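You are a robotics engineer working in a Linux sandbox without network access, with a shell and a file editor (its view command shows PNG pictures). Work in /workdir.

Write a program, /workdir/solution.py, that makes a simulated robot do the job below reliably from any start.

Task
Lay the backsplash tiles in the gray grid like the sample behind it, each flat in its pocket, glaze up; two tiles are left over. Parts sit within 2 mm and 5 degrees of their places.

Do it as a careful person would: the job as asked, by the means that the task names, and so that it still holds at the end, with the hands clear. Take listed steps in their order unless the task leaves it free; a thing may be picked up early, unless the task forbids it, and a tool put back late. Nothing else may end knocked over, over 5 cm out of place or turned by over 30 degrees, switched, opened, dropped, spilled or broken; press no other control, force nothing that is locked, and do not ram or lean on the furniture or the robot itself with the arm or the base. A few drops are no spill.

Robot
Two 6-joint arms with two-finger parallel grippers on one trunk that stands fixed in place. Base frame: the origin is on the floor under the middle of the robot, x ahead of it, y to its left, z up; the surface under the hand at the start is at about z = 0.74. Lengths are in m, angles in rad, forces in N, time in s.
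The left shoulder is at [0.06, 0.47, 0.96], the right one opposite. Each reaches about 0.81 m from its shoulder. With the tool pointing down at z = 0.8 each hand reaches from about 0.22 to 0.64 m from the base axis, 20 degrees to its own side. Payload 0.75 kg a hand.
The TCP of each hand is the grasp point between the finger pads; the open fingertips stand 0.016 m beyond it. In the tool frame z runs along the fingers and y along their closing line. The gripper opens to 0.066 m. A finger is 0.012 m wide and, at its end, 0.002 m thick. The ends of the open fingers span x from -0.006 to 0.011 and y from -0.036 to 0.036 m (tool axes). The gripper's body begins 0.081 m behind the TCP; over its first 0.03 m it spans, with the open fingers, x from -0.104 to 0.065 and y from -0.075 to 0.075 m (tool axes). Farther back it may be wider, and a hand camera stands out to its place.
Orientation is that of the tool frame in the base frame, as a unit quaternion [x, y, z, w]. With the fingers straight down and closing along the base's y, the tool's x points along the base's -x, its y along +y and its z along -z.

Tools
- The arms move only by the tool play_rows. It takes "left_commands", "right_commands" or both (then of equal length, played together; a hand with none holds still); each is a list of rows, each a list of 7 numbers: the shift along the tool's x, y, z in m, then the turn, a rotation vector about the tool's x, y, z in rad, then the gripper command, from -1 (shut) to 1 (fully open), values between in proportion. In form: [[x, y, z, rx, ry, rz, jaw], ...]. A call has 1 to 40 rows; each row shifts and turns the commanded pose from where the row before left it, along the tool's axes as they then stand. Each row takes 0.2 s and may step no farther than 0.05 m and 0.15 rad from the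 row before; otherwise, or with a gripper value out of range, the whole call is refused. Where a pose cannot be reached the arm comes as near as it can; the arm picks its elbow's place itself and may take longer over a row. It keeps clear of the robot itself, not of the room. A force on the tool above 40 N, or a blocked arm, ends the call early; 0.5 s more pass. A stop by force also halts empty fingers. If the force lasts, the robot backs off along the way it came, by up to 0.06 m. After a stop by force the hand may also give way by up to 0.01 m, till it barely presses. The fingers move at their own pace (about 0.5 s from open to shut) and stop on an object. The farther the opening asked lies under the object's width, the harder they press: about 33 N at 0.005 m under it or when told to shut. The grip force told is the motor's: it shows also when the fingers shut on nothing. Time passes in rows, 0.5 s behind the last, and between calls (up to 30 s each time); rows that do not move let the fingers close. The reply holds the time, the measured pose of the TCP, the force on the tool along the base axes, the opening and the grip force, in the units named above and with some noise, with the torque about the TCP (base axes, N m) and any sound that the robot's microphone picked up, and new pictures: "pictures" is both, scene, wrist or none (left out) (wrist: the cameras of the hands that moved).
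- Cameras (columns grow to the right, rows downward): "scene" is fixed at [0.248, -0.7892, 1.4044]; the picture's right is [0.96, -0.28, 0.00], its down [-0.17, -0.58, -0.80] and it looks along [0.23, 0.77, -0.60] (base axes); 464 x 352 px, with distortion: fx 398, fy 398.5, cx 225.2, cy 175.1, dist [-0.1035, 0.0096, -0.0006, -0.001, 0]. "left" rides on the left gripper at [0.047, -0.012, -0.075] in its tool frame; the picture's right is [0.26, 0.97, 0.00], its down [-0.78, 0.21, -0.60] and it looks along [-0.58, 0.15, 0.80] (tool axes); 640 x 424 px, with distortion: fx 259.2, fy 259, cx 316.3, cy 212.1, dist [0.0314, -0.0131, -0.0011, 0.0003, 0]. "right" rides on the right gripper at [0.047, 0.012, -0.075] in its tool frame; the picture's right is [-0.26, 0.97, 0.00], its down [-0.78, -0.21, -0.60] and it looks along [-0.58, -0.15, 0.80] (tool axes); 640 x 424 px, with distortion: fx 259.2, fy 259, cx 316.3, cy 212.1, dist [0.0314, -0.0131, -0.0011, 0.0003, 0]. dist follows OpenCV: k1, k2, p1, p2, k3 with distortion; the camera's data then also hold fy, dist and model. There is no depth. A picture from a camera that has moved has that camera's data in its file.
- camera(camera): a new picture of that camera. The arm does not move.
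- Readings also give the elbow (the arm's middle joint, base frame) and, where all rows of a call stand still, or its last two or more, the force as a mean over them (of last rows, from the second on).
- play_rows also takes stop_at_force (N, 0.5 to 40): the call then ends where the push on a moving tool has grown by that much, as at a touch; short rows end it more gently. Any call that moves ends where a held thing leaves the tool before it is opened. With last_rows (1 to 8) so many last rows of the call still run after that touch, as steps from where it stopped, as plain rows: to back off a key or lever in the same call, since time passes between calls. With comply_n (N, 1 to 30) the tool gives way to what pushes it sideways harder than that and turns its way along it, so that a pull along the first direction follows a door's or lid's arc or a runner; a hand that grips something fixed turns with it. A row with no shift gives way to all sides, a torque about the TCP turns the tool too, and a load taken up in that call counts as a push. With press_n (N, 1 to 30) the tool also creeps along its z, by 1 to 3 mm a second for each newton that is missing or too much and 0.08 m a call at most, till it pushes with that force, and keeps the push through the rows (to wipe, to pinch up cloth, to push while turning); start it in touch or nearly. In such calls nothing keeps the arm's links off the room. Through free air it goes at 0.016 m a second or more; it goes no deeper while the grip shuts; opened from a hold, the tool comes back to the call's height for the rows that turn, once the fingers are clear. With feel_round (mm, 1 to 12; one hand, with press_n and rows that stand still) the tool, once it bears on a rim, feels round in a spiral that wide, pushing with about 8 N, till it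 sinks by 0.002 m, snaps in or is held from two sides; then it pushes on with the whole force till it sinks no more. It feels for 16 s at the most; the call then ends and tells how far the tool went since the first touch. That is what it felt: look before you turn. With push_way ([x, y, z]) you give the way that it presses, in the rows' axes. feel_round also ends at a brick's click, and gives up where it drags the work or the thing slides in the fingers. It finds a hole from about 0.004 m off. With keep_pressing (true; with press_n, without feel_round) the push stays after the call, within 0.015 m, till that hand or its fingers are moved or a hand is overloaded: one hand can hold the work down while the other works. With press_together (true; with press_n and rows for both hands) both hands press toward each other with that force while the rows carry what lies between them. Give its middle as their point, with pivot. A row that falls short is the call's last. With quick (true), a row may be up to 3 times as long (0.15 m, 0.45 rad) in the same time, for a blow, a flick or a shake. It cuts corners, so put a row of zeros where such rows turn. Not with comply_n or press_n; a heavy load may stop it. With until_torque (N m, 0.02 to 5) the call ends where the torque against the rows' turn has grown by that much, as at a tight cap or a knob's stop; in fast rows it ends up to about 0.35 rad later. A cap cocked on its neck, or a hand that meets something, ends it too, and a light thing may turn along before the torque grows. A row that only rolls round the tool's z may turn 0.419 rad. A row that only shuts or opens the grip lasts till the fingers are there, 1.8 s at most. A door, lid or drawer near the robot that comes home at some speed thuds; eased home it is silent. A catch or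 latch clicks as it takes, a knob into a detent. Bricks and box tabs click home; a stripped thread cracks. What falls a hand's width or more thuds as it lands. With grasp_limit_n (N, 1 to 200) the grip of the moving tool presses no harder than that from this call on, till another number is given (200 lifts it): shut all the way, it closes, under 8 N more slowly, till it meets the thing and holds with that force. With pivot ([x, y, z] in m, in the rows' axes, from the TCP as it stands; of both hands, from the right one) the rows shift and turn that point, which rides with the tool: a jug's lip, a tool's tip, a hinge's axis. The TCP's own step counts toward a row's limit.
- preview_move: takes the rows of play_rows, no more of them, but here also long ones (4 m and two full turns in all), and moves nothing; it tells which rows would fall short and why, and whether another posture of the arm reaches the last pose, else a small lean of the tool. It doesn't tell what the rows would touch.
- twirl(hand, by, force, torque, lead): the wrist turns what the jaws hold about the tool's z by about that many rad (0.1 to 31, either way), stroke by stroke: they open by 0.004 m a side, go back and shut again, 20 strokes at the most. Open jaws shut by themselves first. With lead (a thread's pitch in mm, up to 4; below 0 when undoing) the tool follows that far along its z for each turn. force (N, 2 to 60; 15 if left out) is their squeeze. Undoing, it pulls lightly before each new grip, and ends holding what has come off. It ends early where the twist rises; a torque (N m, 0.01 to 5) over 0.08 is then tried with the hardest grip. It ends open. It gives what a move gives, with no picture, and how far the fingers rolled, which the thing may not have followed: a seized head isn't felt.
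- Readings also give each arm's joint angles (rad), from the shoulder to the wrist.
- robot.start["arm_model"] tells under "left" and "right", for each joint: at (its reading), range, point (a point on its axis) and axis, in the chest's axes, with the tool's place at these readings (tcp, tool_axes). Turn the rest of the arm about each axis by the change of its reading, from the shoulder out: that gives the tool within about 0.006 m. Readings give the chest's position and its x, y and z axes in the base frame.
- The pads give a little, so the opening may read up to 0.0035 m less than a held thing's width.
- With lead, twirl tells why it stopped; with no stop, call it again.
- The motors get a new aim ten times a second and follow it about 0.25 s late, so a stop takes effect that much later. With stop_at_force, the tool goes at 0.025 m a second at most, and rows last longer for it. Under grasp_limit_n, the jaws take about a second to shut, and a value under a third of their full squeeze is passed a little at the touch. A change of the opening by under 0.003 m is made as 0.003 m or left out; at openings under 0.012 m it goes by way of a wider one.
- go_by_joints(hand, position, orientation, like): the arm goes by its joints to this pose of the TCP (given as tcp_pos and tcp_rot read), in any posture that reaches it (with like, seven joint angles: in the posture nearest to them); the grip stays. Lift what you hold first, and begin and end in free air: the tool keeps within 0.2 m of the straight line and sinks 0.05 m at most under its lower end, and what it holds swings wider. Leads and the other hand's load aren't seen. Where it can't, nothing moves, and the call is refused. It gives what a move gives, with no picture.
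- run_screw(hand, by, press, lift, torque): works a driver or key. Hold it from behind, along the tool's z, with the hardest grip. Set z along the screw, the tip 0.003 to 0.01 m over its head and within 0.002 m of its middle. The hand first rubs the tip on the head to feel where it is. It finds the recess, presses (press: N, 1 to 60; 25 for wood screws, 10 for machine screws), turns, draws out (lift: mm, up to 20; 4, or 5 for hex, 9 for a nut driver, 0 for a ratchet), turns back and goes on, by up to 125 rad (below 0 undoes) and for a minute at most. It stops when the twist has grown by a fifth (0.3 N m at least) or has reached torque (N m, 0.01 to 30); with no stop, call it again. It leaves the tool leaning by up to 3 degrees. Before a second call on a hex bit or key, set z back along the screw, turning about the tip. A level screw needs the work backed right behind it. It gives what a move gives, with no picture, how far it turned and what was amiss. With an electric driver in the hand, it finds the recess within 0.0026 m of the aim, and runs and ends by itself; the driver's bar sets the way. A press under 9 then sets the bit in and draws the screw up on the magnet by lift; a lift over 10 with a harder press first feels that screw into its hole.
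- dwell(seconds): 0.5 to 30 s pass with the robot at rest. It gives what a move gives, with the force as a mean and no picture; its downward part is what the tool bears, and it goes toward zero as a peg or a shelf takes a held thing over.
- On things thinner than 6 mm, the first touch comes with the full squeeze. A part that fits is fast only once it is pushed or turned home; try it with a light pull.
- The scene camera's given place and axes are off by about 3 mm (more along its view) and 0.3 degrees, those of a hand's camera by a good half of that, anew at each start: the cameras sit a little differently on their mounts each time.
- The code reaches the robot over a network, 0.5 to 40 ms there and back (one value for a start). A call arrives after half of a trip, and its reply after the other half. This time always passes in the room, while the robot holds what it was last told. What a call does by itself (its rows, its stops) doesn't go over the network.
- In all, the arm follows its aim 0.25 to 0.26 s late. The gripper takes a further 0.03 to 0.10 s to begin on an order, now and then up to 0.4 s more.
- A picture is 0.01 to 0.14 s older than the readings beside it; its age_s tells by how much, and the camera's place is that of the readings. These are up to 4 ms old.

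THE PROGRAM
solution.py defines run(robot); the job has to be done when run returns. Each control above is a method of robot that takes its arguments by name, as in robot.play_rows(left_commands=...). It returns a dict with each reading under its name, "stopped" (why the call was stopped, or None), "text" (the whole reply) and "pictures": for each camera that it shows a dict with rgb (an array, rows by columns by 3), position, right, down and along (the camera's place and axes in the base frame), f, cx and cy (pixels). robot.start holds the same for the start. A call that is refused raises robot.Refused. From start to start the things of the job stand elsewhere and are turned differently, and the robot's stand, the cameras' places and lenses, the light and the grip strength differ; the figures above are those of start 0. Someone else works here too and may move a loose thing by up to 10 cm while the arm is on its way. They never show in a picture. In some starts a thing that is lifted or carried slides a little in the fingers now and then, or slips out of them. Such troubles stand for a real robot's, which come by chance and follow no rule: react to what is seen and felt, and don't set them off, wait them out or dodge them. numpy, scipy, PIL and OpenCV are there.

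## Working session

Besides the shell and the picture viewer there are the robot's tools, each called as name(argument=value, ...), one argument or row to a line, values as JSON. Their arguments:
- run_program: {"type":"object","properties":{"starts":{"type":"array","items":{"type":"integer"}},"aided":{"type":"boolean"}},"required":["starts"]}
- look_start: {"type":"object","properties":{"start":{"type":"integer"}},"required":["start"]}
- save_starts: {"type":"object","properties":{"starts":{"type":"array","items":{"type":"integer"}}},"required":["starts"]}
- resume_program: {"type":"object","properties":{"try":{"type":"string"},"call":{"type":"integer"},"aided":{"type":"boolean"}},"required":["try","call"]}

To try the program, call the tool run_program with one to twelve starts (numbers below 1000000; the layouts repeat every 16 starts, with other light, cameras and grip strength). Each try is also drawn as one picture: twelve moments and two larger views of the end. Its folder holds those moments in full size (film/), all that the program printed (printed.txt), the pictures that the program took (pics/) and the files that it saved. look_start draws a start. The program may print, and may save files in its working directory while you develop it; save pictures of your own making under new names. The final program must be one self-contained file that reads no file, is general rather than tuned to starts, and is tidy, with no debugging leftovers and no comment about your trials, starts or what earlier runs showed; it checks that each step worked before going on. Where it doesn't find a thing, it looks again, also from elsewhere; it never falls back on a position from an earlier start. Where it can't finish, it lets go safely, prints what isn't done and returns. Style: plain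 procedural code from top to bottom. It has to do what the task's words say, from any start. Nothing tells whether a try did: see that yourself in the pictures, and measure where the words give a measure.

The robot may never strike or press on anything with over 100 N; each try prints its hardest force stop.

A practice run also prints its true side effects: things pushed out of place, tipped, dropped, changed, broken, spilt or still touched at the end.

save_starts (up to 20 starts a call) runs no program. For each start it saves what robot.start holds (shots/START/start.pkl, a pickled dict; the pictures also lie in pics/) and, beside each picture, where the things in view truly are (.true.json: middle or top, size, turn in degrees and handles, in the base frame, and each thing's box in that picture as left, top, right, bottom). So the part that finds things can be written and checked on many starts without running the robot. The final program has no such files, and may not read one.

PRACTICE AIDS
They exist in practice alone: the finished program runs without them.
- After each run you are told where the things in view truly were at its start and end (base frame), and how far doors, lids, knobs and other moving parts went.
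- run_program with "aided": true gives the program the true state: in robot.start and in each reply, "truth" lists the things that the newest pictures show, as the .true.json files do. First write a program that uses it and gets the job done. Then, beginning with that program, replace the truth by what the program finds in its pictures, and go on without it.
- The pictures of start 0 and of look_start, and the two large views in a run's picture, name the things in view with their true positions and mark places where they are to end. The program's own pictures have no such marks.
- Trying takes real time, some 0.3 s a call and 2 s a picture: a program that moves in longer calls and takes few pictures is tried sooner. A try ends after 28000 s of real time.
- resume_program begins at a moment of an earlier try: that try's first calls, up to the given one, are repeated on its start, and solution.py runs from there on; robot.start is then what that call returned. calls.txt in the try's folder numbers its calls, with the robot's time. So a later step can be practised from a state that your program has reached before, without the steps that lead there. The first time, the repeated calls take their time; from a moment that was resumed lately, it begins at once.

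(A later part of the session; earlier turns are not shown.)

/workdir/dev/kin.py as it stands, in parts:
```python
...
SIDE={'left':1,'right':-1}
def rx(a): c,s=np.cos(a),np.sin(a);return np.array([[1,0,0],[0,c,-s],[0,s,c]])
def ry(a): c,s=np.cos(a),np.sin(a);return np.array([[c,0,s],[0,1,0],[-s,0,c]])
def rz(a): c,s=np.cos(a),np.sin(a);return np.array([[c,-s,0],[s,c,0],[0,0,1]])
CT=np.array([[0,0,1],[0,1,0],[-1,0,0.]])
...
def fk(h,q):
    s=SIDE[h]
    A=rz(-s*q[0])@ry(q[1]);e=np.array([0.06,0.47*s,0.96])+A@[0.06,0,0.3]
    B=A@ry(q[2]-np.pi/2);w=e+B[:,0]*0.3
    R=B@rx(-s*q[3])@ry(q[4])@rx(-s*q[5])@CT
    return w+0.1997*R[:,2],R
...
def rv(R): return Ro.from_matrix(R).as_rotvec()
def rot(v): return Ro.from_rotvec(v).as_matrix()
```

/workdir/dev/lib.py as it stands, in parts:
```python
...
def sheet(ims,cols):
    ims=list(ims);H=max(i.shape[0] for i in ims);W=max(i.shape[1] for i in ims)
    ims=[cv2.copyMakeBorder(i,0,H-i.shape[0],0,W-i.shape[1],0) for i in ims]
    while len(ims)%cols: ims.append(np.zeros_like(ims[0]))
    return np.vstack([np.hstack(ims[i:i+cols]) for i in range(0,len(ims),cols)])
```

View /workdir/dev/m.png

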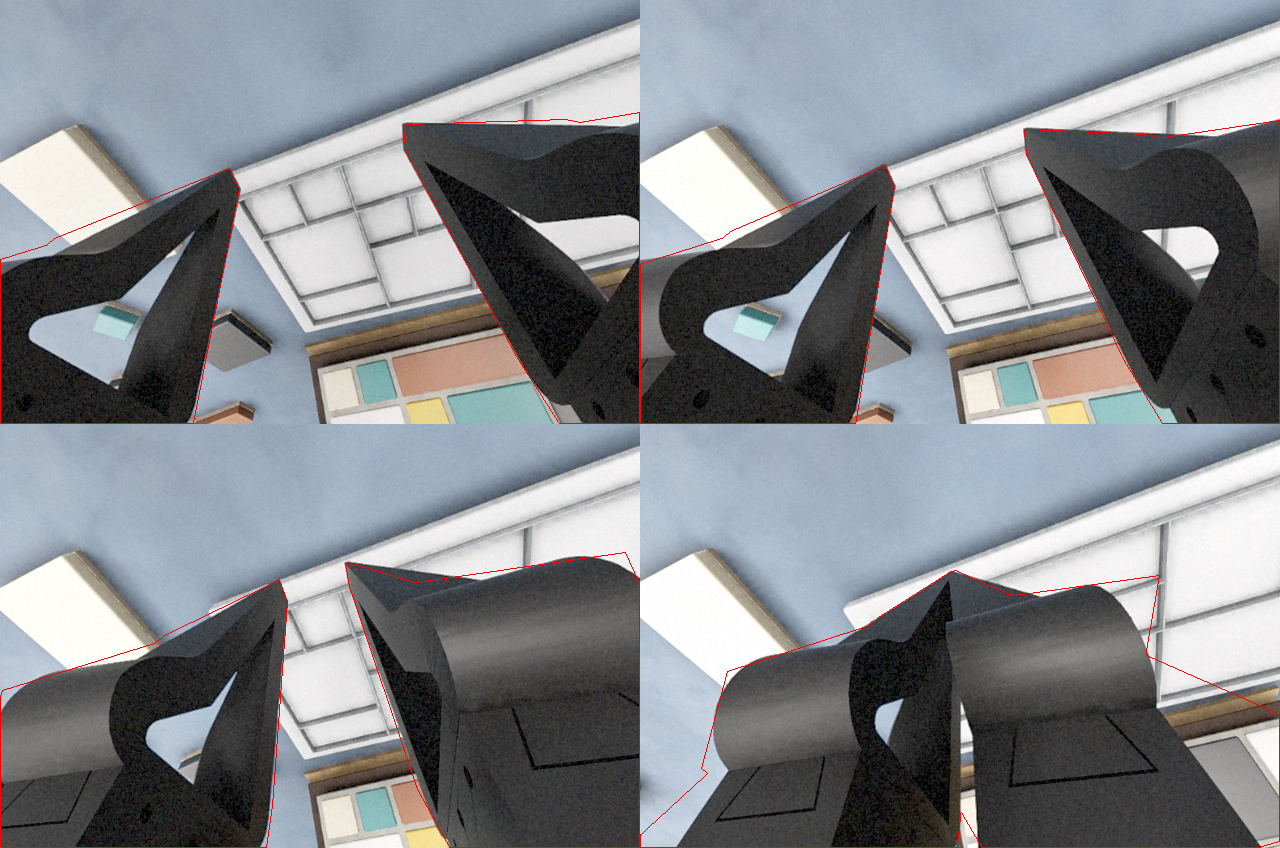

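```bash
cd /workdir/dev; cat > vis.py <<'E'
import numpy as np,cv2
from kin import *
PITCH=0.028
PAT={'large cream':(0,0,3,2),'short brown':(3,0,1,2),'square teal':(4,0,2,2),'short black':(6,0,2,1),'square white':(6,1,2,2),'short white':(0,2,1,2),'square black':(1,2,2,2),'short teal':(3,2,2,1),'small yellow':(5,2,1,1),'long brown':(3,3,3,1),'small teal':(6,3,1,1),'small cream':(7,3,1,1)}
BLADE=np.array([[10.8,0,16],[10.8,1.2,16],[1.6,0,15.5],[21,5,-38],[21,21,-38],[-35,12,-64],[-20,5,-48],[10,34,-64]])/1000
ROOT=np.array([[28,4,-40],[26,34,-42],[31,5,-54],[33,21,-53],[25,3.5,-64],[27,21,-62],[0,6,-68],[0,30,-66],[-10,9,-50]])/1000
def pose(R=np.eye(3),p=(0,0,0)):
    T=np.eye(4);T[:3,:3]=R;T[:3,3]=p;return T
def inv(T): return pose(T[:3,:3].T,-T[:3,:3].T@T[:3,3])
def carry(T,P): return P@T[:3,:3].T+T[:3,3]
def twist(x): return pose(rot(x[3:6]),x[:3])
def untwist(T): return np.r_[T[:3,3],rv(T[:3,:3])]
def campose(p): return pose(Ro.from_matrix(np.array([p['right'],p['down'],p['along']]).T).as_matrix(),p['position'])
def project(p,Q):
    z=np.maximum(Q[...,2],2e-3);x=Q[...,0]/z;y=Q[...,1]/z
    k1,k2,p1,p2,k3=p['dist'];r2=np.minimum(x*x+y*y,2.6);g=1+r2*(k1+r2*(k2+r2*k3))
    xc,yc=np.clip(x,-2,2),np.clip(y,-2,2)
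    return np.stack([p['f']*(x*g+2*p1*xc*yc+p2*(r2+2*xc*xc))+p['cx'],p['fy']*(y*g+p1*(r2+2*yc*yc)+2*p2*xc*yc)+p['cy']],-1)
def sample(img,uv,interp=cv2.INTER_LINEAR):
    sh=uv.shape[:-1];uv=np.clip(uv,-1e4,1e4).astype(np.float32).reshape(-1,sh[-1] if len(sh)>1 else 1,2)
    return cv2.remap(img,uv,None,interp,borderMode=cv2.BORDER_CONSTANT).reshape(sh+img.shape[2:])
def finger_mask(p,mount,width):
    m=np.zeros(p['rgb'].shape[:2],np.uint8)
    for s in(-1,1):
        for B in(BLADE,ROOT):
            u=project(p,carry(inv(mount),(B+[0,width/2,0])*[1,s,1]))
            cv2.fillConvexPoly(m,cv2.convexHull(u.round().astype(np.int32)),1)
    return m
def view(p,mount=None,width=None,pad=3):
    v={k:p[k] for k in('f','fy','cx','cy','dist','rgb')}
    v['col']=p['rgb'].astype(np.float32);v['gray']=v['col'].mean(2)
    m=np.zeros(v['gray'].shape,np.uint8) if mount is None else finger_mask(p,mount,width)
    m[[0,-1]]=1;m[:,[0,-1]]=1
    v['free']=cv2.distanceTransform(1-m,cv2.DIST_L2,3)-pad
    return v
def rib_points():
    seen=set();P=[];D=[]
    own=np.full((10,6),-1)
    for k,(c,r,w,h) in enumerate(PAT.values()): own[c+1:c+w+1,r+1:r+h+1]=k
    for c in range(9):
        for r in range(5):
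            for t in(.2,.4,.6,.8):
                if own[c,r+1]!=own[c+1,r+1]: P.append([c-4,2-r-t,0]);D.append([0,1,0])
                if own[c+1,r]!=own[c+1,r+1]: P.append([c+t-4,2-r,0]);D.append([1,0,0])
    return np.array(P)*PITCH,np.array(D,float)
RIBP,RIBD=rib_points()
RIB=np.array([[-1,0],[1,0],[-1,2],[1,2],[-.2,4],[.2,4]])/1000
def grid_edges(eye,inset=0.0):
    "points, directions and the way toward the bright side"
    N=np.cross(RIBD,[0,0,1.]);out=[]
    V=RIBP[:,None]+RIB[None,:,:1]*N[:,None]+RIB[None,:,1:]*[0,0,1.]
    a=((V-eye)*N[:,None]).sum(2)/(eye[2]-V[...,2]);i=np.arange(len(V))
    P=[V[i,a.argmax(1)],V[i,a.argmin(1)]];D=[RIBD,RIBD];B=[N,-N];K=[np.zeros(len(V))]*2
    for n,half,other in(((1,0),.124,.068),((-1,0),.124,.068),((0,1),.068,.124),((0,-1),.068,.124)):
        n=np.array([*n,0.]);d=np.cross(n,[0,0,1.]);t=np.arange(-other+.006,other-.005,.007)[:,None]
        P.append(n*(half-inset)+t*d);D.append(0*t+d);B.append(0*t-n);K.append(np.ones(len(t)))
    return np.vstack(P),np.vstack(D),np.vstack(B),np.concatenate(K)
def frame_edges(v,T,P,D,B):
    "T: model -> camera"
    Q=carry(T,P);u=project(v,Q);t=project(v,carry(T,P+D*1e-3))-u
    t/=np.linalg.norm(t,axis=1,keepdims=True)+1e-9;n=t[:,::-1]*[1,-1]
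    n*=np.where(((project(v,carry(T,P+B*1e-3))-u)*n).sum(1)<0,-1,1)[:,None]
    return Q,u,t,n
def profiles(img,u,t,n,reach,step=0.5):
    s=np.arange(-reach-1,reach+1.01,step)
    uv=u[:,None]+s[None,:,None]*n[:,None]
    return s,sum(sample(img,uv+k*t[:,None],cv2.INTER_CUBIC) for k in(-2,-1,0,1,2))/5
def peaks(s,g,reach):
    i=np.argmax(g*np.exp(-.5*(s/reach)**2),1);r=np.arange(len(g));j=np.clip(i,1,len(s)-2)
    a,b,c=g[r,j-1],g[r,j],g[r,j+1]
    off=s[j]+np.clip(.5*(a-c)/np.minimum(a-2*b+c,-1e-6),-1,1)*(s[1]-s[0])
    return off,np.where((i==j)&(b>=a)&(b>=c),b,0)
def jac(v,Q,n):
    "image shift along n for a twist of the points in the camera frame"
    G=np.stack([((project(v,Q+e*1e-5)-project(v,Q-e*1e-5))*n).sum(1)/2e-5 for e in np.eye(3)],1)
    return np.hstack([G,np.cross(Q,G)])
def fit_grid(v,T,reaches=(6,4,3,2,2,1.5),dbg=None):
    for reach in reaches:
        P,D,B,K=grid_edges(inv(T)[:3,3])
        Q,u,t,n=frame_edges(v,T,P,D,B)
        ok=(sample(v['free'],u)>1)&(Q[:,2]>.02)
        if ok.sum()<30:return None
        P,D,B,K,Q,u,t,n=[a[ok] for a in(P,D,B,K,Q,u,t,n)]
        s,pr=profiles(v['gray'],u,t,n,reach);g=pr[:,4:]-pr[:,:-4]
        off,st=peaks(s[2:-2],g,reach)
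        w0=np.clip(st/40,0,1)*(st>10)*np.where(K>0,.5,1);J=jac(v,Q,n);x=np.zeros(6)
        for it in range(6):
            w=w0/(1+((off-J@x)/(reach/(2 if it<2 else 4)))**2)**2 if it else w0
            H=J.T@(J*w[:,None]);x=np.linalg.solve(H+np.diag([1e3]*3+[1e2]*3),J.T@(w*off))
        T=twist(x)@T;res=off-J@x
    good=(w0>0)&(abs(res)<.8)
    if dbg is not None:dbg.update(u=u,n=n,off=off,res=res,w=w0,K=K,P=P,B=B,Q=Q,st=st)
    return T,good.mean(),good.sum(),H
def search_grid(v,T,span=0.06,turn=10,res=0.002,top=3):
    X,Y=np.meshgrid(np.arange(-.14-span,.14+span,res),np.arange(-.084-span,.084+span,res))
    tx,ty=np.meshgrid(np.arange(-.14,.14,res/4),np.arange(-.084,.084,res/4))
    tp=((abs(tx)<.124)&(abs(ty)<.068)).astype(np.float32)
    for p,d in zip(RIBP,RIBD): tp[(abs(tx-p[0])<.0015+d[0]*.0042)&(abs(ty-p[1])<.0015+d[1]*.0042)]=0
    tp=cv2.GaussianBlur(cv2.resize(tp,None,fx=.25,fy=.25,interpolation=cv2.INTER_AREA),(0,0),1)
    tp-=tp.mean();out=[]
    img=cv2.GaussianBlur(v['col'].min(2),(0,0),.8)
    for a in np.radians(np.arange(-turn,turn+.1,2)):
        Ta=T@pose(rz(a));Q=carry(Ta,np.stack([X,Y,0*X],-1));u=project(v,Q)
        m=((sample(v['free'],u)>0)&(Q[...,2]>.02)).astype(np.float32);I=cv2.GaussianBlur(sample(img,u)*m,(0,0),1)/(cv2.GaussianBlur(m,(0,0),1)+1e-6)*m/255
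        c=lambda A,B:cv2.matchTemplate(A,B,cv2.TM_CCORR)
        one=np.ones_like(tp);N=c(m,one)+1;sI=c(I,one);sT=c(m,tp)
        S=(c(I,tp)-sI*sT/N)/np.sqrt(np.maximum(c(I*I,one)-sI**2/N,1e-2)*np.maximum(c(m,tp*tp)-sT**2/N,1e-2))*(N/tp.size)**.25
        j,i=np.unravel_index(S.argmax(),S.shape)
        out.append((S[j,i],Ta@pose(p=[i*res-span,j*res-span,0])))
    return [o[1] for o in sorted(out,key=lambda o:-o[0])[:top]]
def draw(v,d):
    im=cv2.resize(v['rgb'][:,:,::-1],None,fx=2,fy=2)
    for u,n,o,r,w in zip(d['u'],d['n'],d['off'],d['res'],d['w']):
        q=(u+n*o)*2+.5;cv2.circle(im,tuple(int(a) for a in q.round()),1,(0,200,0) if w>0 and abs(r)<.8 else (0,0,255),-1)
    return im
E
cat > track.py <<'E'
from lib import *
from vis import *
import sys,time
def mount_of(r,h): 
    return inv(pose(Ro.from_quat(r[h+'_tcp_rot']).as_matrix(),r[h+'_tcp_pos']))@campose(r['pictures'][h])
def locate(v,T):
    best=None
    for T0 in search_grid(v,T):
        d={};f=fit_grid(v,T0,(10,8,6,6,4,4,3,2,2,1.5),d)
        if f and(best is None or f[2]>best[0][2]):best=(f,d)
    return best
if __name__=='__main__':
  for run in sys.argv[1:]:
    L=pickle.load(open(f'../runs/{run}/log.pkl','rb'));out=[];ims=[];last=None
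    g=[t for e in L for t in e['r'].get('truth',[]) if 'grid' in t['name']][0]
    G=pose(rz(np.radians(g['yaw'])),[*g['centre'][:2],.752])
    for e in L:
        h,r=e['h'],e['r'];rec=dict(h=h,cmd=e['cmd'],tag=e['tag'],r={k:a for k,a in r.items() if k not in('pictures','truth')},G=G)
        out.append(rec)
        if not r['pictures']:continue
        p=r['pictures'][h];M=mount_of(r,h);v=view(p,M,r[h+'_grip_width'],6);C=campose(p);t0=time.time()
        b=locate(v,inv(C)@G)
        if b is None:print(h,e['tag'],'none');continue
        (T,fr,n,H),d=b;Ct=G@inv(T);E=Ct@inv(M);E0=C@inv(M)
        print(h,e['tag'],round(fr,2),n,((E[:3,3]-E0[:3,3])*1000).round(1),np.degrees(rv(E[:3,:3]@E0[:3,:3].T)).round(2),np.median(abs(d['res'])).round(2),round(time.time()-t0,1))
        rec.update(C=C,M=M,Ct=Ct,fr=fr,n=n,H=H,d=d)
        if e['tag']=='rand':ims.append(draw(v,d))
    pickle.dump(out,open(f'tr_{run}.pkl','wb'))
    cv2.imwrite('m.png',cv2.resize(sheet(ims[::5],3),None,fx=.5,fy=.5,interpolation=cv2.INTER_AREA))
E
python3 track.py 004_start0
```

```text
right rand 0.65 142 [  4.3 -16.6  -4.9] [ 2.36  4.85 -5.66] 0.28 0.8
right rand 0.52 168 [  2.1 -15.6  -4.3] [ 1.89  3.5  -6.77] 0.41 0.8
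right rand 0.59 140 [  1.7 -13.9  -0.7] [ 2.46  5.73 -5.07] 0.47 0.6
right rand 0.56 170 [-1.8 -6.7  4.6] [ 1.54  4.7  -5.44] 0.38 0.6
right rand 0.67 250 [-0.9 -8.8  0.8] [ 1.98  4.78 -5.63] 0.32 0.8
right rand 0.64 134 [-1.3 -8.   4.4] [ 1.62  5.66 -4.45] 0.36 0.8
right rand 0.81 336 [  0.2 -13.9  -3.5] [ 2.53  3.81 -6.29] 0.27 0.7
right rand 0.8 319 [-3.1 -8.2 -0.4] [ 2.66  4.1  -5.34] 0.19 0.8
right rand 0.64 150 [  5.4 -17.1  -2.6] [ 2.34  5.49 -6.21] 0.26 0.8
right rand 0.68 307 [-4.3 -7.1  1.9] [ 2.59  4.38 -4.34] 0.28 0.8
right rand 0.66 201 [ -0.6 -13.4  -2. ] [ 1.83  3.43 -6.22] 0.22 0.7
right rand 0.6 150 [-0.8 -7.1  5.1] [ 1.59  4.91 -5.81] 0.31 0.6
right rand 0.7 259 [-5.6 -7.8  3.6] [ 2.16  3.83 -3.58] 0.32 0.7
right rand 0.77 86 [  4.1 -12.8   6.3] [ 1.74  7.28 -3.65] 0.24 0.5
right rand 0.58 128 [  2.  -10.9   4.9] [ 1.93  6.58 -4.19] 0.25 0.6
right rand 0.68 275 [ 2.3 -8.   9.5] [ 3.15  4.87 -3.03] 0.29 0.6
right rand 0.57 64 [ 0.1 -9.8  4.9] [ 2.25  5.36 -5.36] 0.33 0.6
right rand 0.58 80 [  0.8 -19.7   2.5] [ 7.5   5.47 -4.97] 0.22 0.6
right rand 0.73 153 [  1.2 -13.4   5.6] [ 3.34  5.49 -3.94] 0.3 0.6
right rand 0.78 299 [  4.1 -10.9   7. ] [ 3.54  6.   -2.86] 0.24 0.7
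right rand 0.87 338 [-3.2 -9.6  5.7] [ 2.85  4.51 -2.75] 0.15 0.8
right rand 0.71 235 [ -0.3 -10.    6.9] [ 2.4   4.92 -3.43] 0.31 0.7
right base 0.58 187 [  0.9 -13.1  -3. ] [ 2.3   4.35 -6.24] 0.4 0.7
right j0 2 0.54 175 [  1.2 -13.3  -3.1] [ 2.34  4.55 -6.24] 0.4 0.5
right j0 5 0.57 184 [  0.8 -13.5  -3. ] [ 2.27  4.3  -6.19] 0.41 0.4
right j0 2 0.53 174 [  1.  -12.9  -2.9] [ 2.27  4.42 -6.22] 0.39 0.5
right j0 0 0.56 182 [  0.8 -13.3  -3. ] [ 2.37  4.28 -6.19] 0.41 0.5
right j0 -2 0.56 188 [  0.7 -13.   -3.4] [ 2.33  4.1  -6.21] 0.41 0.7
right j0 0 0.58 194 [  1.5 -13.   -2.9] [ 2.39  4.62 -6.35] 0.41 0.7
right j1 2 0.63 210 [  0.9 -13.7  -2.9] [ 2.61  4.35 -6.26] 0.4 0.7
right j1 5 0.6 189 [  0.3 -13.2  -2.8] [ 2.32  4.05 -6.29] 0.49 0.6
right j1 2 0.55 174 [  0.2 -12.9  -3.2] [ 2.31  3.92 -6.27] 0.47 0.6
right j1 0 0.56 179 [  0.3 -13.2  -3.2] [ 2.35  4.15 -6.27] 0.43 0.6
right j1 -2 0.59 188 [  0.2 -13.5  -3.1] [ 2.3   4.14 -6.26] 0.46 0.6
right j1 0 0.53 168 [  0.2 -13.1  -3.1] [ 2.35  3.96 -6.27] 0.45 0.7
right j2 2 0.61 195 [  0.4 -13.1  -2.9] [ 2.3   4.07 -6.26] 0.47 0.6
right j2 5 0.57 177 [  0.3 -13.2  -3.1] [ 2.24  4.01 -6.27] 0.51 0.6
right j2 2 0.61 189 [  0.4 -13.1  -3. ] [ 2.27  4.12 -6.3 ] 0.45 0.7
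right j2 0 0.59 186 [  0.6 -13.2  -2.9] [ 2.34  4.31 -6.27] 0.41 0.7
right j2 -2 0.59 189 [  0.5 -13.1  -3.1] [ 2.36  4.34 -6.27] 0.45 0.7
right j2 0 0.6 192 [  0.3 -13.1  -3.1] [ 2.38  4.24 -6.26] 0.45 0.7
right j3 2 0.55 175 [  0.2 -12.9  -3. ] [ 2.31  3.99 -6.2 ] 0.44 0.8
right j3 5 0.56 171 [  0.9 -12.4  -2.5] [ 2.26  4.62 -6.16] 0.43 0.7
right j3 2 0.58 183 [  0.6 -12.7  -2.9] [ 2.28  4.3  -6.24] 0.4 0.7
right j3 0 0.58 186 [  0.4 -13.2  -3.2] [ 2.35  4.16 -6.25] 0.44 0.7
right j3 -2 0.57 185 [  0.6 -13.5  -3.3] [ 2.38  4.22 -6.26] 0.44 0.7
right j3 0 0.59 192 [  0.6 -13.4  -2.9] [ 2.36  4.27 -6.26] 0.43 0.6
right j4 2 0.58 187 [  0.4 -13.2  -3.2] [ 2.34  4.14 -6.23] 0.45 0.6
right j4 5 0.62 193 [  0.  -12.9  -2.7] [ 2.22  4.12 -6.28] 0.46 0.6
right j4 2 0.57 182 [  0.1 -13.1  -3. ] [ 2.31  4.18 -6.25] 0.43 0.6
right j4 0 0.56 180 [  0.7 -13.3  -3. ] [ 2.33  4.28 -6.22] 0.47 0.7
right j4 -2 0.59 191 [  0.9 -13.8  -3.1] [ 2.59  4.06 -6.24] 0.41 0.7
right j4 0 0.56 184 [  0.7 -13.5  -3.1] [ 2.36  4.22 -6.22] 0.42 0.7
right j5 2 0.58 186 [  0.6 -13.3  -3.1] [ 2.38  4.26 -6.24] 0.43 0.7
right j5 5 0.59 189 [ -0.1 -13.3  -3. ] [ 2.57  3.6  -6.23] 0.35 0.7
right j5 2 0.56 180 [  0.4 -13.2  -3.1] [ 2.34  4.07 -6.22] 0.43 0.7
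right j5 0 0.56 183 [  0.2 -13.2  -3.1] [ 2.36  4.07 -6.23] 0.43 0.7
right j5 -2 0.56 184 [  0.6 -13.   -3.1] [ 2.35  4.29 -6.26] 0.4 0.7
right j5 0 0.57 183 [  0.5 -13.1  -3. ] [ 2.33  4.28 -6.22] 0.42 0.7
left rand 0.62 209 [ 0.2 -2.2  1.8] [-1.63  0.92 -0.75] 0.33 0.6
left rand 0.59 88 [ 1.1 -2.4  4.8] [-0.51  2.   -0.2 ] 0.19 0.6
left rand 0.8 269 [-0.  -1.2 -0.5] [-0.68  1.13 -0.53] 0.25 0.7
left rand 0.5 151 [ 0.6 -1.6  3.6] [-0.45  1.23 -0.39] 0.5 0.6
left rand 0.53 162 [ 0.6 -1.4  3.2] [-0.67  1.17 -0.45] 0.37 0.7
left rand 0.8 261 [ 0.1 -1.9  1.3] [-1.    0.74 -0.98] 0.15 0.6
left rand 0.56 196 [-0.3 -0.9  3. ] [-0.73  0.24 -0.33] 0.46 0.7
left rand 0.7 240 [ 1.4 -1.   0.9] [-1.67  1.06 -1.04] 0.26 0.6
left rand 0.65 208 [ 1.5 -1.8  1.6] [-1.41  1.21 -0.81] 0.33 0.6
left rand 0.69 230 [ 2.1 -1.8  2.5] [-1.7   1.05 -0.62] 0.33 0.6
left rand 0.63 249 [ 0.2 -0.8  0.3] [-0.66  1.03 -0.31] 0.44 0.6
left rand 0.76 279 [ 1.  -2.4  3.8] [-0.44  1.21 -0.35] 0.24 0.6
left rand 0.68 145 [-2.5 -1.3  0.9] [-0.69 -0.22 -0.45] 0.37 0.5
left rand 0.61 102 [ 2.7 -2.2  6.2] [-0.35  0.9   0.06] 0.43 0.5
left rand 0.66 234 [0.4 1.1 4.8] [-0.59 -0.87  0.22] 0.38 0.6
left rand 0.59 142 [ 2.  -0.8  7.9] [-1.17  1.67 -0.54] 0.48 0.6
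left rand 0.64 139 [0.2 1.2 6. ] [-2.08  0.81 -0.51] 0.39 0.6
left rand 0.58 130 [ 2.3 -0.6  4.8] [-0.43  0.37  0.24] 0.31 0.6
left rand 0.65 77 [1.3 0.1 5. ] [-1.42  0.99 -0.37] 0.38 0.6
left rand 0.74 221 [ 2.5 -0.5  6.2] [-0.87  0.71 -0.19] 0.19 0.6
left rand 0.75 225 [1.6 0.3 6.2] [-1.22  0.16 -0.09] 0.27 0.6
left rand 0.65 41 [ 8.6 -3.7 13.6] [-0.46  7.41 -0.24] 0.22 0.5
```

View /workdir/dev/m.png

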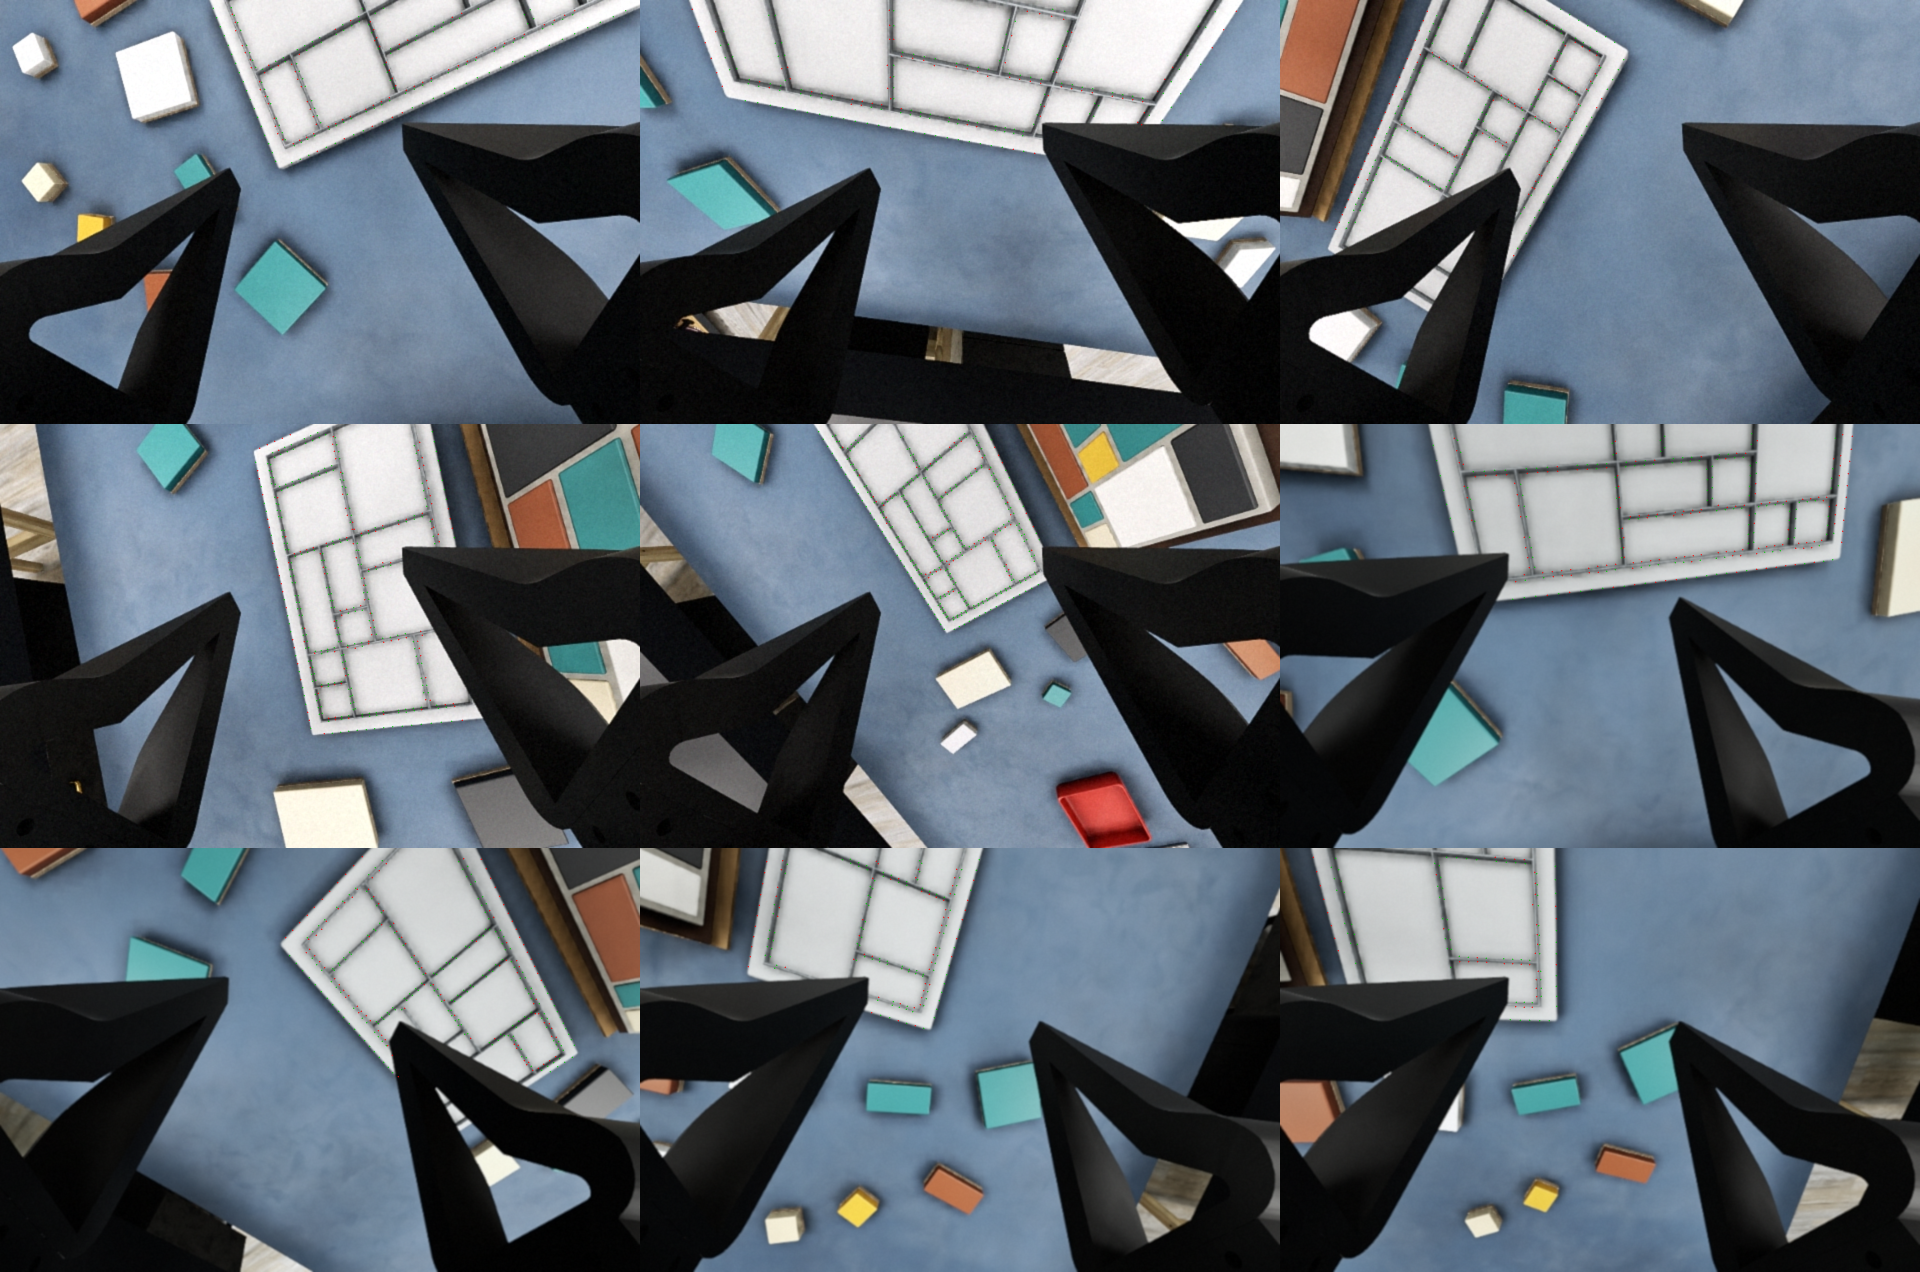

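```bash
cd /workdir/dev; python3 track.py 004_start12 | awk 'NR<23||NR>59' | cut -c1-90 | head -50 >/dev/null; cat > resid.py <<'E'
from lib import *
from vis import *
import sys
rows=[]
for run in sys.argv[1:]:
  for e in pickle.load(open(f'tr_{run}.pkl','rb')):
    if 'd' not in e or e['tag']!='rand' or e['n']<120:continue
    d=e['d'];T=inv(e['Ct'])@e['G'];eye=inv(T)[:3,3]
    v=dict(f=259.2,fy=259,cx=316.3,cy=212.1,dist=[0.0314,-0.0131,-0.0011,0.0003,0])
    k=((project(v,carry(T,d['P']+d['B']*1e-3))-project(v,carry(T,d['P'])))*d['n']).sum(1)
    tan=((eye-d['P'])*d['B']).sum(1)/eye[2]
    rows.append(np.c_[d['K'],tan,d['res']/k,d['w'],k,d['st'],np.full(len(k),e['h']=='left')])
A=np.vstack(rows)
for K in(0,1):
    for a,b in zip([-2,-1,-.7,-.5,-.35,-.2,-.1,0,.1,.2,.35,.5,.7,1],[-1,-.7,-.5,-.35,-.2,-.1,0,.1,.2,.35,.5,.7,1,2]):
        m=(A[:,0]==K)&(A[:,1]>a)&(A[:,1]<b);g=m&(A[:,3]>0)
        if g.sum()>5:print(K,a,b,m.sum(),round(g.sum()/m.sum(),2),np.percentile(A[g,2],[25,50,75]).round(2),np.median(A[g,5]).round())
E
python3 resid.py 004_start0 004_start12
```

```text
0 -2 -1 210 0.73 [-0.35 -0.12 -0.01] 106.0
0 -1 -0.7 717 0.76 [-0.23 -0.1  -0.01] 100.0
0 -0.7 -0.5 988 0.75 [-0.27 -0.11 -0.03] 94.0
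0 -0.5 -0.35 1466 0.75 [-0.21 -0.07  0.02] 80.0
0 -0.35 -0.2 2273 0.58 [-0.37 -0.11  0.04] 71.0
0 -0.2 -0.1 2187 0.51 [-0.34 -0.02  0.19] 50.0
0 -0.1 0 2203 0.59 [0.06 0.34 0.6 ] 44.0
0 0 0.1 2229 0.72 [0.05 0.26 0.48] 50.0
0 0.1 0.2 2131 0.85 [-0.04  0.04  0.18] 61.0
0 0.2 0.35 2375 0.85 [-0.13 -0.02  0.06] 73.0
0 0.35 0.5 1335 0.78 [-0.32 -0.17 -0.05] 82.0
0 0.5 0.7 1065 0.76 [-0.38 -0.19 -0.07] 95.0
0 0.7 1 677 0.81 [-0.44 -0.25 -0.06] 110.0
0 1 2 227 0.73 [-0.57 -0.3  -0.07] 122.0
1 -0.35 -0.2 24 0.88 [-0.03  0.02  0.06] 83.0
1 -0.2 -0.1 259 0.71 [-0.2  -0.08  0.06] 113.0
1 -0.1 0 440 0.79 [-0.09 -0.02  0.08] 116.0
1 0 0.1 588 0.74 [-0.02  0.06  0.15] 127.0
1 0.1 0.2 470 0.79 [-0.13 -0.04  0.04] 119.0
1 0.2 0.35 832 0.89 [-0.06  0.02  0.08] 122.0
1 0.35 0.5 772 0.86 [0.01 0.09 0.17] 119.0
1 0.5 0.7 337 0.44 [0.1  0.25 0.54] 108.0
1 0.7 1 543 0.5 [0.18 0.41 0.73] 105.0
1 1 2 163 0.49 [0.34 0.61 1.01] 83.0
```

```bash
cd /workdir/dev; python3 - <<'E'
s=open('vis.py').read()
s=s.replace("    return np.vstack(P),np.vstack(D),np.vstack(B),np.concatenate(K)","""    P,D,B,K=np.vstack(P),np.vstack(D),np.vstack(B),np.concatenate(K)
    tan=((eye-P)*B).sum(1)/eye[2]
    shift=np.where(K>0,.0008*(1+abs(tan)-np.hypot(1,tan))*(tan>0),np.interp(tan,[-.3,-.05,.05,.2,.45,1.3],[-.1,.3,.28,0,-.15,-.3])/1000)
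    return P+B*shift[:,None],D,B,K""")
s=s.replace("fit_grid(v,T,reaches=(6,4,3,2,2,1.5)","fit_grid(v,T,reaches=(6,4,3,2,2,2)")
open('vis.py','w').write(s)
E
sed -i 's/3,2,2,1.5),d/3,2,2,2,2),d/' track.py; python3 track.py 004_start0 004_start12 > /dev/null; python3 resid.py 004_start0 004_start12
cat > kfit.py <<'E'
from lib import *
from vis import *
import sys
def frames(h,q):
    s=SIDE[h];S=np.array([0.06,0.47*s,0.96])
    A=rz(-s*q[0])@ry(q[1]);e=S+A@[0.06,0,0.3]
    B=A@ry(q[2]-np.pi/2);w=e+B[:,0]*0.3;C=B@rx(-s*q[3])
    R=C@ry(q[4])@rx(-s*q[5])@CT
    return [S,S,e,w,w,w],[np.array([0,0,-s]),A[:,1],A[:,1],-s*B[:,0],C[:,1],-s*R[:,2]],e,w,R
def grav(h,q):
    pts,ax,e,w,R=frames(h,q);S=pts[0]
    ms=[((S+e)/2,0.8,1),((e+w)/2,0.75,2),(w+0.075*R[:,2]-0.005*R[:,0],0.7,5)]
    return np.array([sum(ax[j]@np.cross(c-pts[j],[0,0,-9.81*m]) for c,m,k in ms if j<=k) for j in range(6)])
if __name__=='__main__':
 for run in sys.argv[1:]:
  L=pickle.load(open(f'tr_{run}.pkl','rb'))
  for h in SIDE:
    E=[e for e in L if e['h']==h and 'd' in e and e['tag']=='rand' and e['n']>100]
    Q=[np.delete(np.array(e['r'][h+'_joint angles']),2) for e in E];Gv=[grav(h,q) for q in Q]
    for mode in range(4):
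        def f(x):
            r=[]
            for e,q,g in zip(E,Q,Gv):
                dq=x[:6]+(x[6:12]*g if mode>=1 else 0)+(x[18:24]*(q-np.mean(Q,0)) if mode==2 else 0)
                p0,R0=fk(h,q);p,R=fk(h,q+dq);D=pose(R,p)@inv(pose(R0,p0))
                Cp=D@e['C']@twist(x[12:18]*(1 if mode==3 else np.array([1,1,1,0,0,0])))
                if mode==3: Cp=twist(x[18:24])@Cp
                Tp=Cp@inv(e['M']);Tt=e['Ct']@inv(e['M'])
                r.append(np.r_[(Tp[:3,3]-Tt[:3,3])*1000,np.degrees(rv(Tp[:3,:3]@Tt[:3,:3].T))*2])
            return np.r_[np.ravel(r),x[12:15]/.003,x*1e-1]
        o=least_squares(f,np.zeros(24),loss='soft_l1');r=o.fun[:6*len(E)].reshape(-1,6)/[1,1,1,2,2,2]
        print(run,h,mode,len(E),'rms',np.sqrt((r**2).mean(0)).round(2),'off',np.degrees(o.x[:6]).round(2),'k',np.degrees(o.x[6:12]).round(2),(o.x[12:15]*1000).round(1),np.degrees(o.x[15:18]).round(2),o.x[18:].round(3))
E
python3 kfit.py 004_start0 004_start12
```

```text
0 -2 -1 215 0.94 [-0.16 -0.07  0.01] 104.0
0 -1 -0.7 754 0.88 [-0.11 -0.01  0.07] 98.0
0 -0.7 -0.5 1048 0.84 [-0.11 -0.03  0.03] 92.0
0 -0.5 -0.35 1473 0.83 [-0.18 -0.06  0.05] 80.0
0 -0.35 -0.2 2396 0.73 [-0.54 -0.26  0.02] 69.0
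0 -0.2 -0.1 2369 0.65 [-0.36  0.02  0.39] 47.0
0 -0.1 0 2364 0.8 [0.05 0.22 0.37] 41.0
0 0 0.1 2319 0.89 [0.01 0.09 0.24] 48.0
0 0.1 0.2 2370 0.93 [-0.01  0.05  0.15] 60.0
0 0.2 0.35 2293 0.95 [-0.04  0.02  0.09] 74.0
0 0.35 0.5 1455 0.89 [-0.1  -0.05  0.01] 83.0
0 0.5 0.7 1131 0.9 [-0.14 -0.08 -0.03] 93.0
0 0.7 1 710 0.89 [-0.16 -0.09 -0.03] 109.0
0 1 2 218 0.89 [-0.23 -0.1  -0.04] 121.0
1 -0.35 -0.2 56 0.88 [0.11 0.26 0.31] 89.0
1 -0.2 -0.1 257 0.75 [-0.38 -0.13 -0.02] 113.0
1 -0.1 0 443 0.83 [-0.17 -0.05  0.04] 118.0
1 0 0.1 639 0.89 [-0.06  0.02  0.09] 127.0
1 0.1 0.2 499 0.89 [-0.15 -0.02  0.08] 118.0
1 0.2 0.35 906 0.91 [-0.15 -0.04  0.03] 122.0
1 0.35 0.5 783 0.93 [-0.06 -0.    0.05] 119.0
1 0.5 0.7 361 0.76 [0.01 0.1  0.2 ] 109.0
1 0.7 1 559 0.85 [0.07 0.16 0.31] 103.0
1 1 2 163 0.9 [0.14 0.29 0.38] 85.0
004_start0 left 0 20 rms [0.57 0.34 0.52 0.18 0.3  0.09] off [-0.38 -0.11 -0.1   1.35 -0.22 -1.12] k [ 0.  0. -0. -0. -0.  0.] [ 1.4  1.1 -1.3] [0. 0. 0.] [0. 0. 0. 0. 0. 0.]
004_start0 left 1 20 rms [0.52 0.33 0.39 0.17 0.32 0.11] off [-0.38 -0.31  1.67  1.33 -0.17 -1.11] k [  -0.      0.02   -0.57    0.35   -0.09 -101.09] [ 1.4  1.  -1. ] [0. 0. 0.] [0. 0. 0. 0. 0. 0.]
004_start0 left 2 20 rms [0.48 0.33 0.37 0.15 0.32 0.11] off [-0.39 -1.37  3.06  1.38 -0.23 -1.11] k [ 0.    0.15 -1.   -1.26  0.95  8.52] [ 1.5  0.8 -0.8] [-0.  0. -0.] [-0.001 -0.01  -0.004 -0.012  0.001  0.001]
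004_start0 left 3 20 rms [0.46 0.26 0.37 0.11 0.33 0.05] off [-0.23  0.37  1.41  1.2  -0.3  -2.47] k [  0.    -0.01  -0.57   0.11  -0.24 -62.15] [ 0.2  0.5 -0.5] [-0.15  0.89 -0.93] [-0.001 -0.002  0.004 -0.001  0.001  0.005]
004_start0 right 0 21 rms [0.86 0.9  0.52 0.37 0.41 0.18] off [-2.16  0.33 -1.04  4.58  2.91  1.74] k [ 0.  0.  0.  0. -0.  0.] [-0.5  2.6 -0.1] [0. 0. 0.] [0. 0. 0. 0. 0. 0.]
004_start0 right 1 21 rms [0.77 0.93 0.51 0.41 0.37 0.17] off [-2.16  0.55 -1.32  4.6   2.87  1.75] k [-0.   -0.02  0.07 -0.72  0.77  0.27] [-0.3  3.  -0.5] [0. 0. 0.] [0. 0. 0. 0. 0. 0.]
004_start0 right 2 21 rms [0.74 0.85 0.48 0.4  0.38 0.18] off [-2.16 -0.49  0.28  4.7   2.8   1.75] k [ 0.    0.12 -0.44 -4.04  1.44 -3.71] [-0.3  3.  -0.6] [-0. -0.  0.] [-0.003 -0.012 -0.006 -0.023 -0.002  0.   ]
004_start0 right 3 21 rms [0.76 0.51 0.38 0.18 0.24 0.07] off [-0.67 -1.31 -0.18  4.44  3.04  2.37] k [ 0.    0.05 -0.1  -0.69 -0.85 -9.48] [0.  3.3 0.4] [-0.02 -0.26  0.08] [ 0.003 -0.01  -0.004 -0.006  0.01  -0.012]
004_start12 left 0 22 rms [3.4  0.51 3.63 0.42 2.23 0.18] off [ 1.11  0.82 -1.24 -3.07  0.47  2.11] k [ 0.  0. -0. -0.  0.  0.] [-0.1  1.2 -3.4] [0. 0. 0.] [0. 0. 0. 0. 0. 0.]
004_start12 left 1 22 rms [3.45 0.56 3.59 0.39 2.21 0.17] off [ 1.1   1.18 -1.5  -3.08  0.58  2.11] k [ 0.   -0.03  0.06  0.02 -1.35  1.1 ] [ 0.1  1.5 -3.9] [0. 0. 0.] [0. 0. 0. 0. 0. 0.]
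004_start12 left 2 22 rms [3.23 0.61 3.5  0.37 2.23 0.23] off [ 1.09  0.17 -2.17 -3.04  0.62  2.09] k [ 0.    0.11  0.24 -2.06 -1.61  8.7 ] [-0.1  1.8 -3.9] [-0. -0.  0.] [-0.006 -0.006  0.004 -0.014  0.001  0.001]
004_start12 left 3 22 rms [3.03 0.54 3.56 0.2  2.11 0.07] off [ 0.53  0.17 -0.95 -3.    0.26  1.88] k [ 0.   -0.01  0.09 -0.25 -0.2  88.55] [ 0.1  0.6 -1.6] [ 0.01 -0.29  0.01] [-0.008  0.003 -0.     0.007  0.005 -0.003]
004_start12 right 0 22 rms [8.55 0.86 4.98 0.45 4.71 0.18] off [ 1.67  0.78 -1.37 -4.97  0.49  2.72] k [-0.  0.  0. -0.  0. -0.] [-1.   0.4 -1.9] [0. 0. 0.] [0. 0. 0. 0. 0. 0.]
004_start12 right 1 22 rms [8.55 0.83 4.9  0.38 4.77 0.16] off [ 1.67  1.36 -1.11 -5.    0.53  2.74] k [  0.    -0.05  -0.13  -0.85  -0.29 -19.3 ] [-0.9  1.  -2.6] [0. 0. 0.] [0. 0. 0. 0. 0. 0.]
004_start12 right 2 22 rms [8.21 0.84 4.77 0.32 4.77 0.24] off [ 1.7   2.17 -3.55 -4.85  1.08  2.73] k [  0.    -0.15   0.55  -9.62  -3.86 251.83] [-0.7  0.8 -1.4] [-0. -0. -0.] [-0.008  0.011  0.006 -0.063 -0.015  0.003]
004_start12 right 3 22 rms [8.12 0.69 4.77 0.27 4.59 0.1 ] off [ 0.99 -1.36 -0.92 -5.02  0.18  1.8 ] k [-0.    0.01  0.23 -1.77 -0.56 96.99] [ 0.   0.7 -0.1] [-0.07 -0.31  0.75] [-0.021 -0.015 -0.005 -0.019  0.019  0.009]
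```

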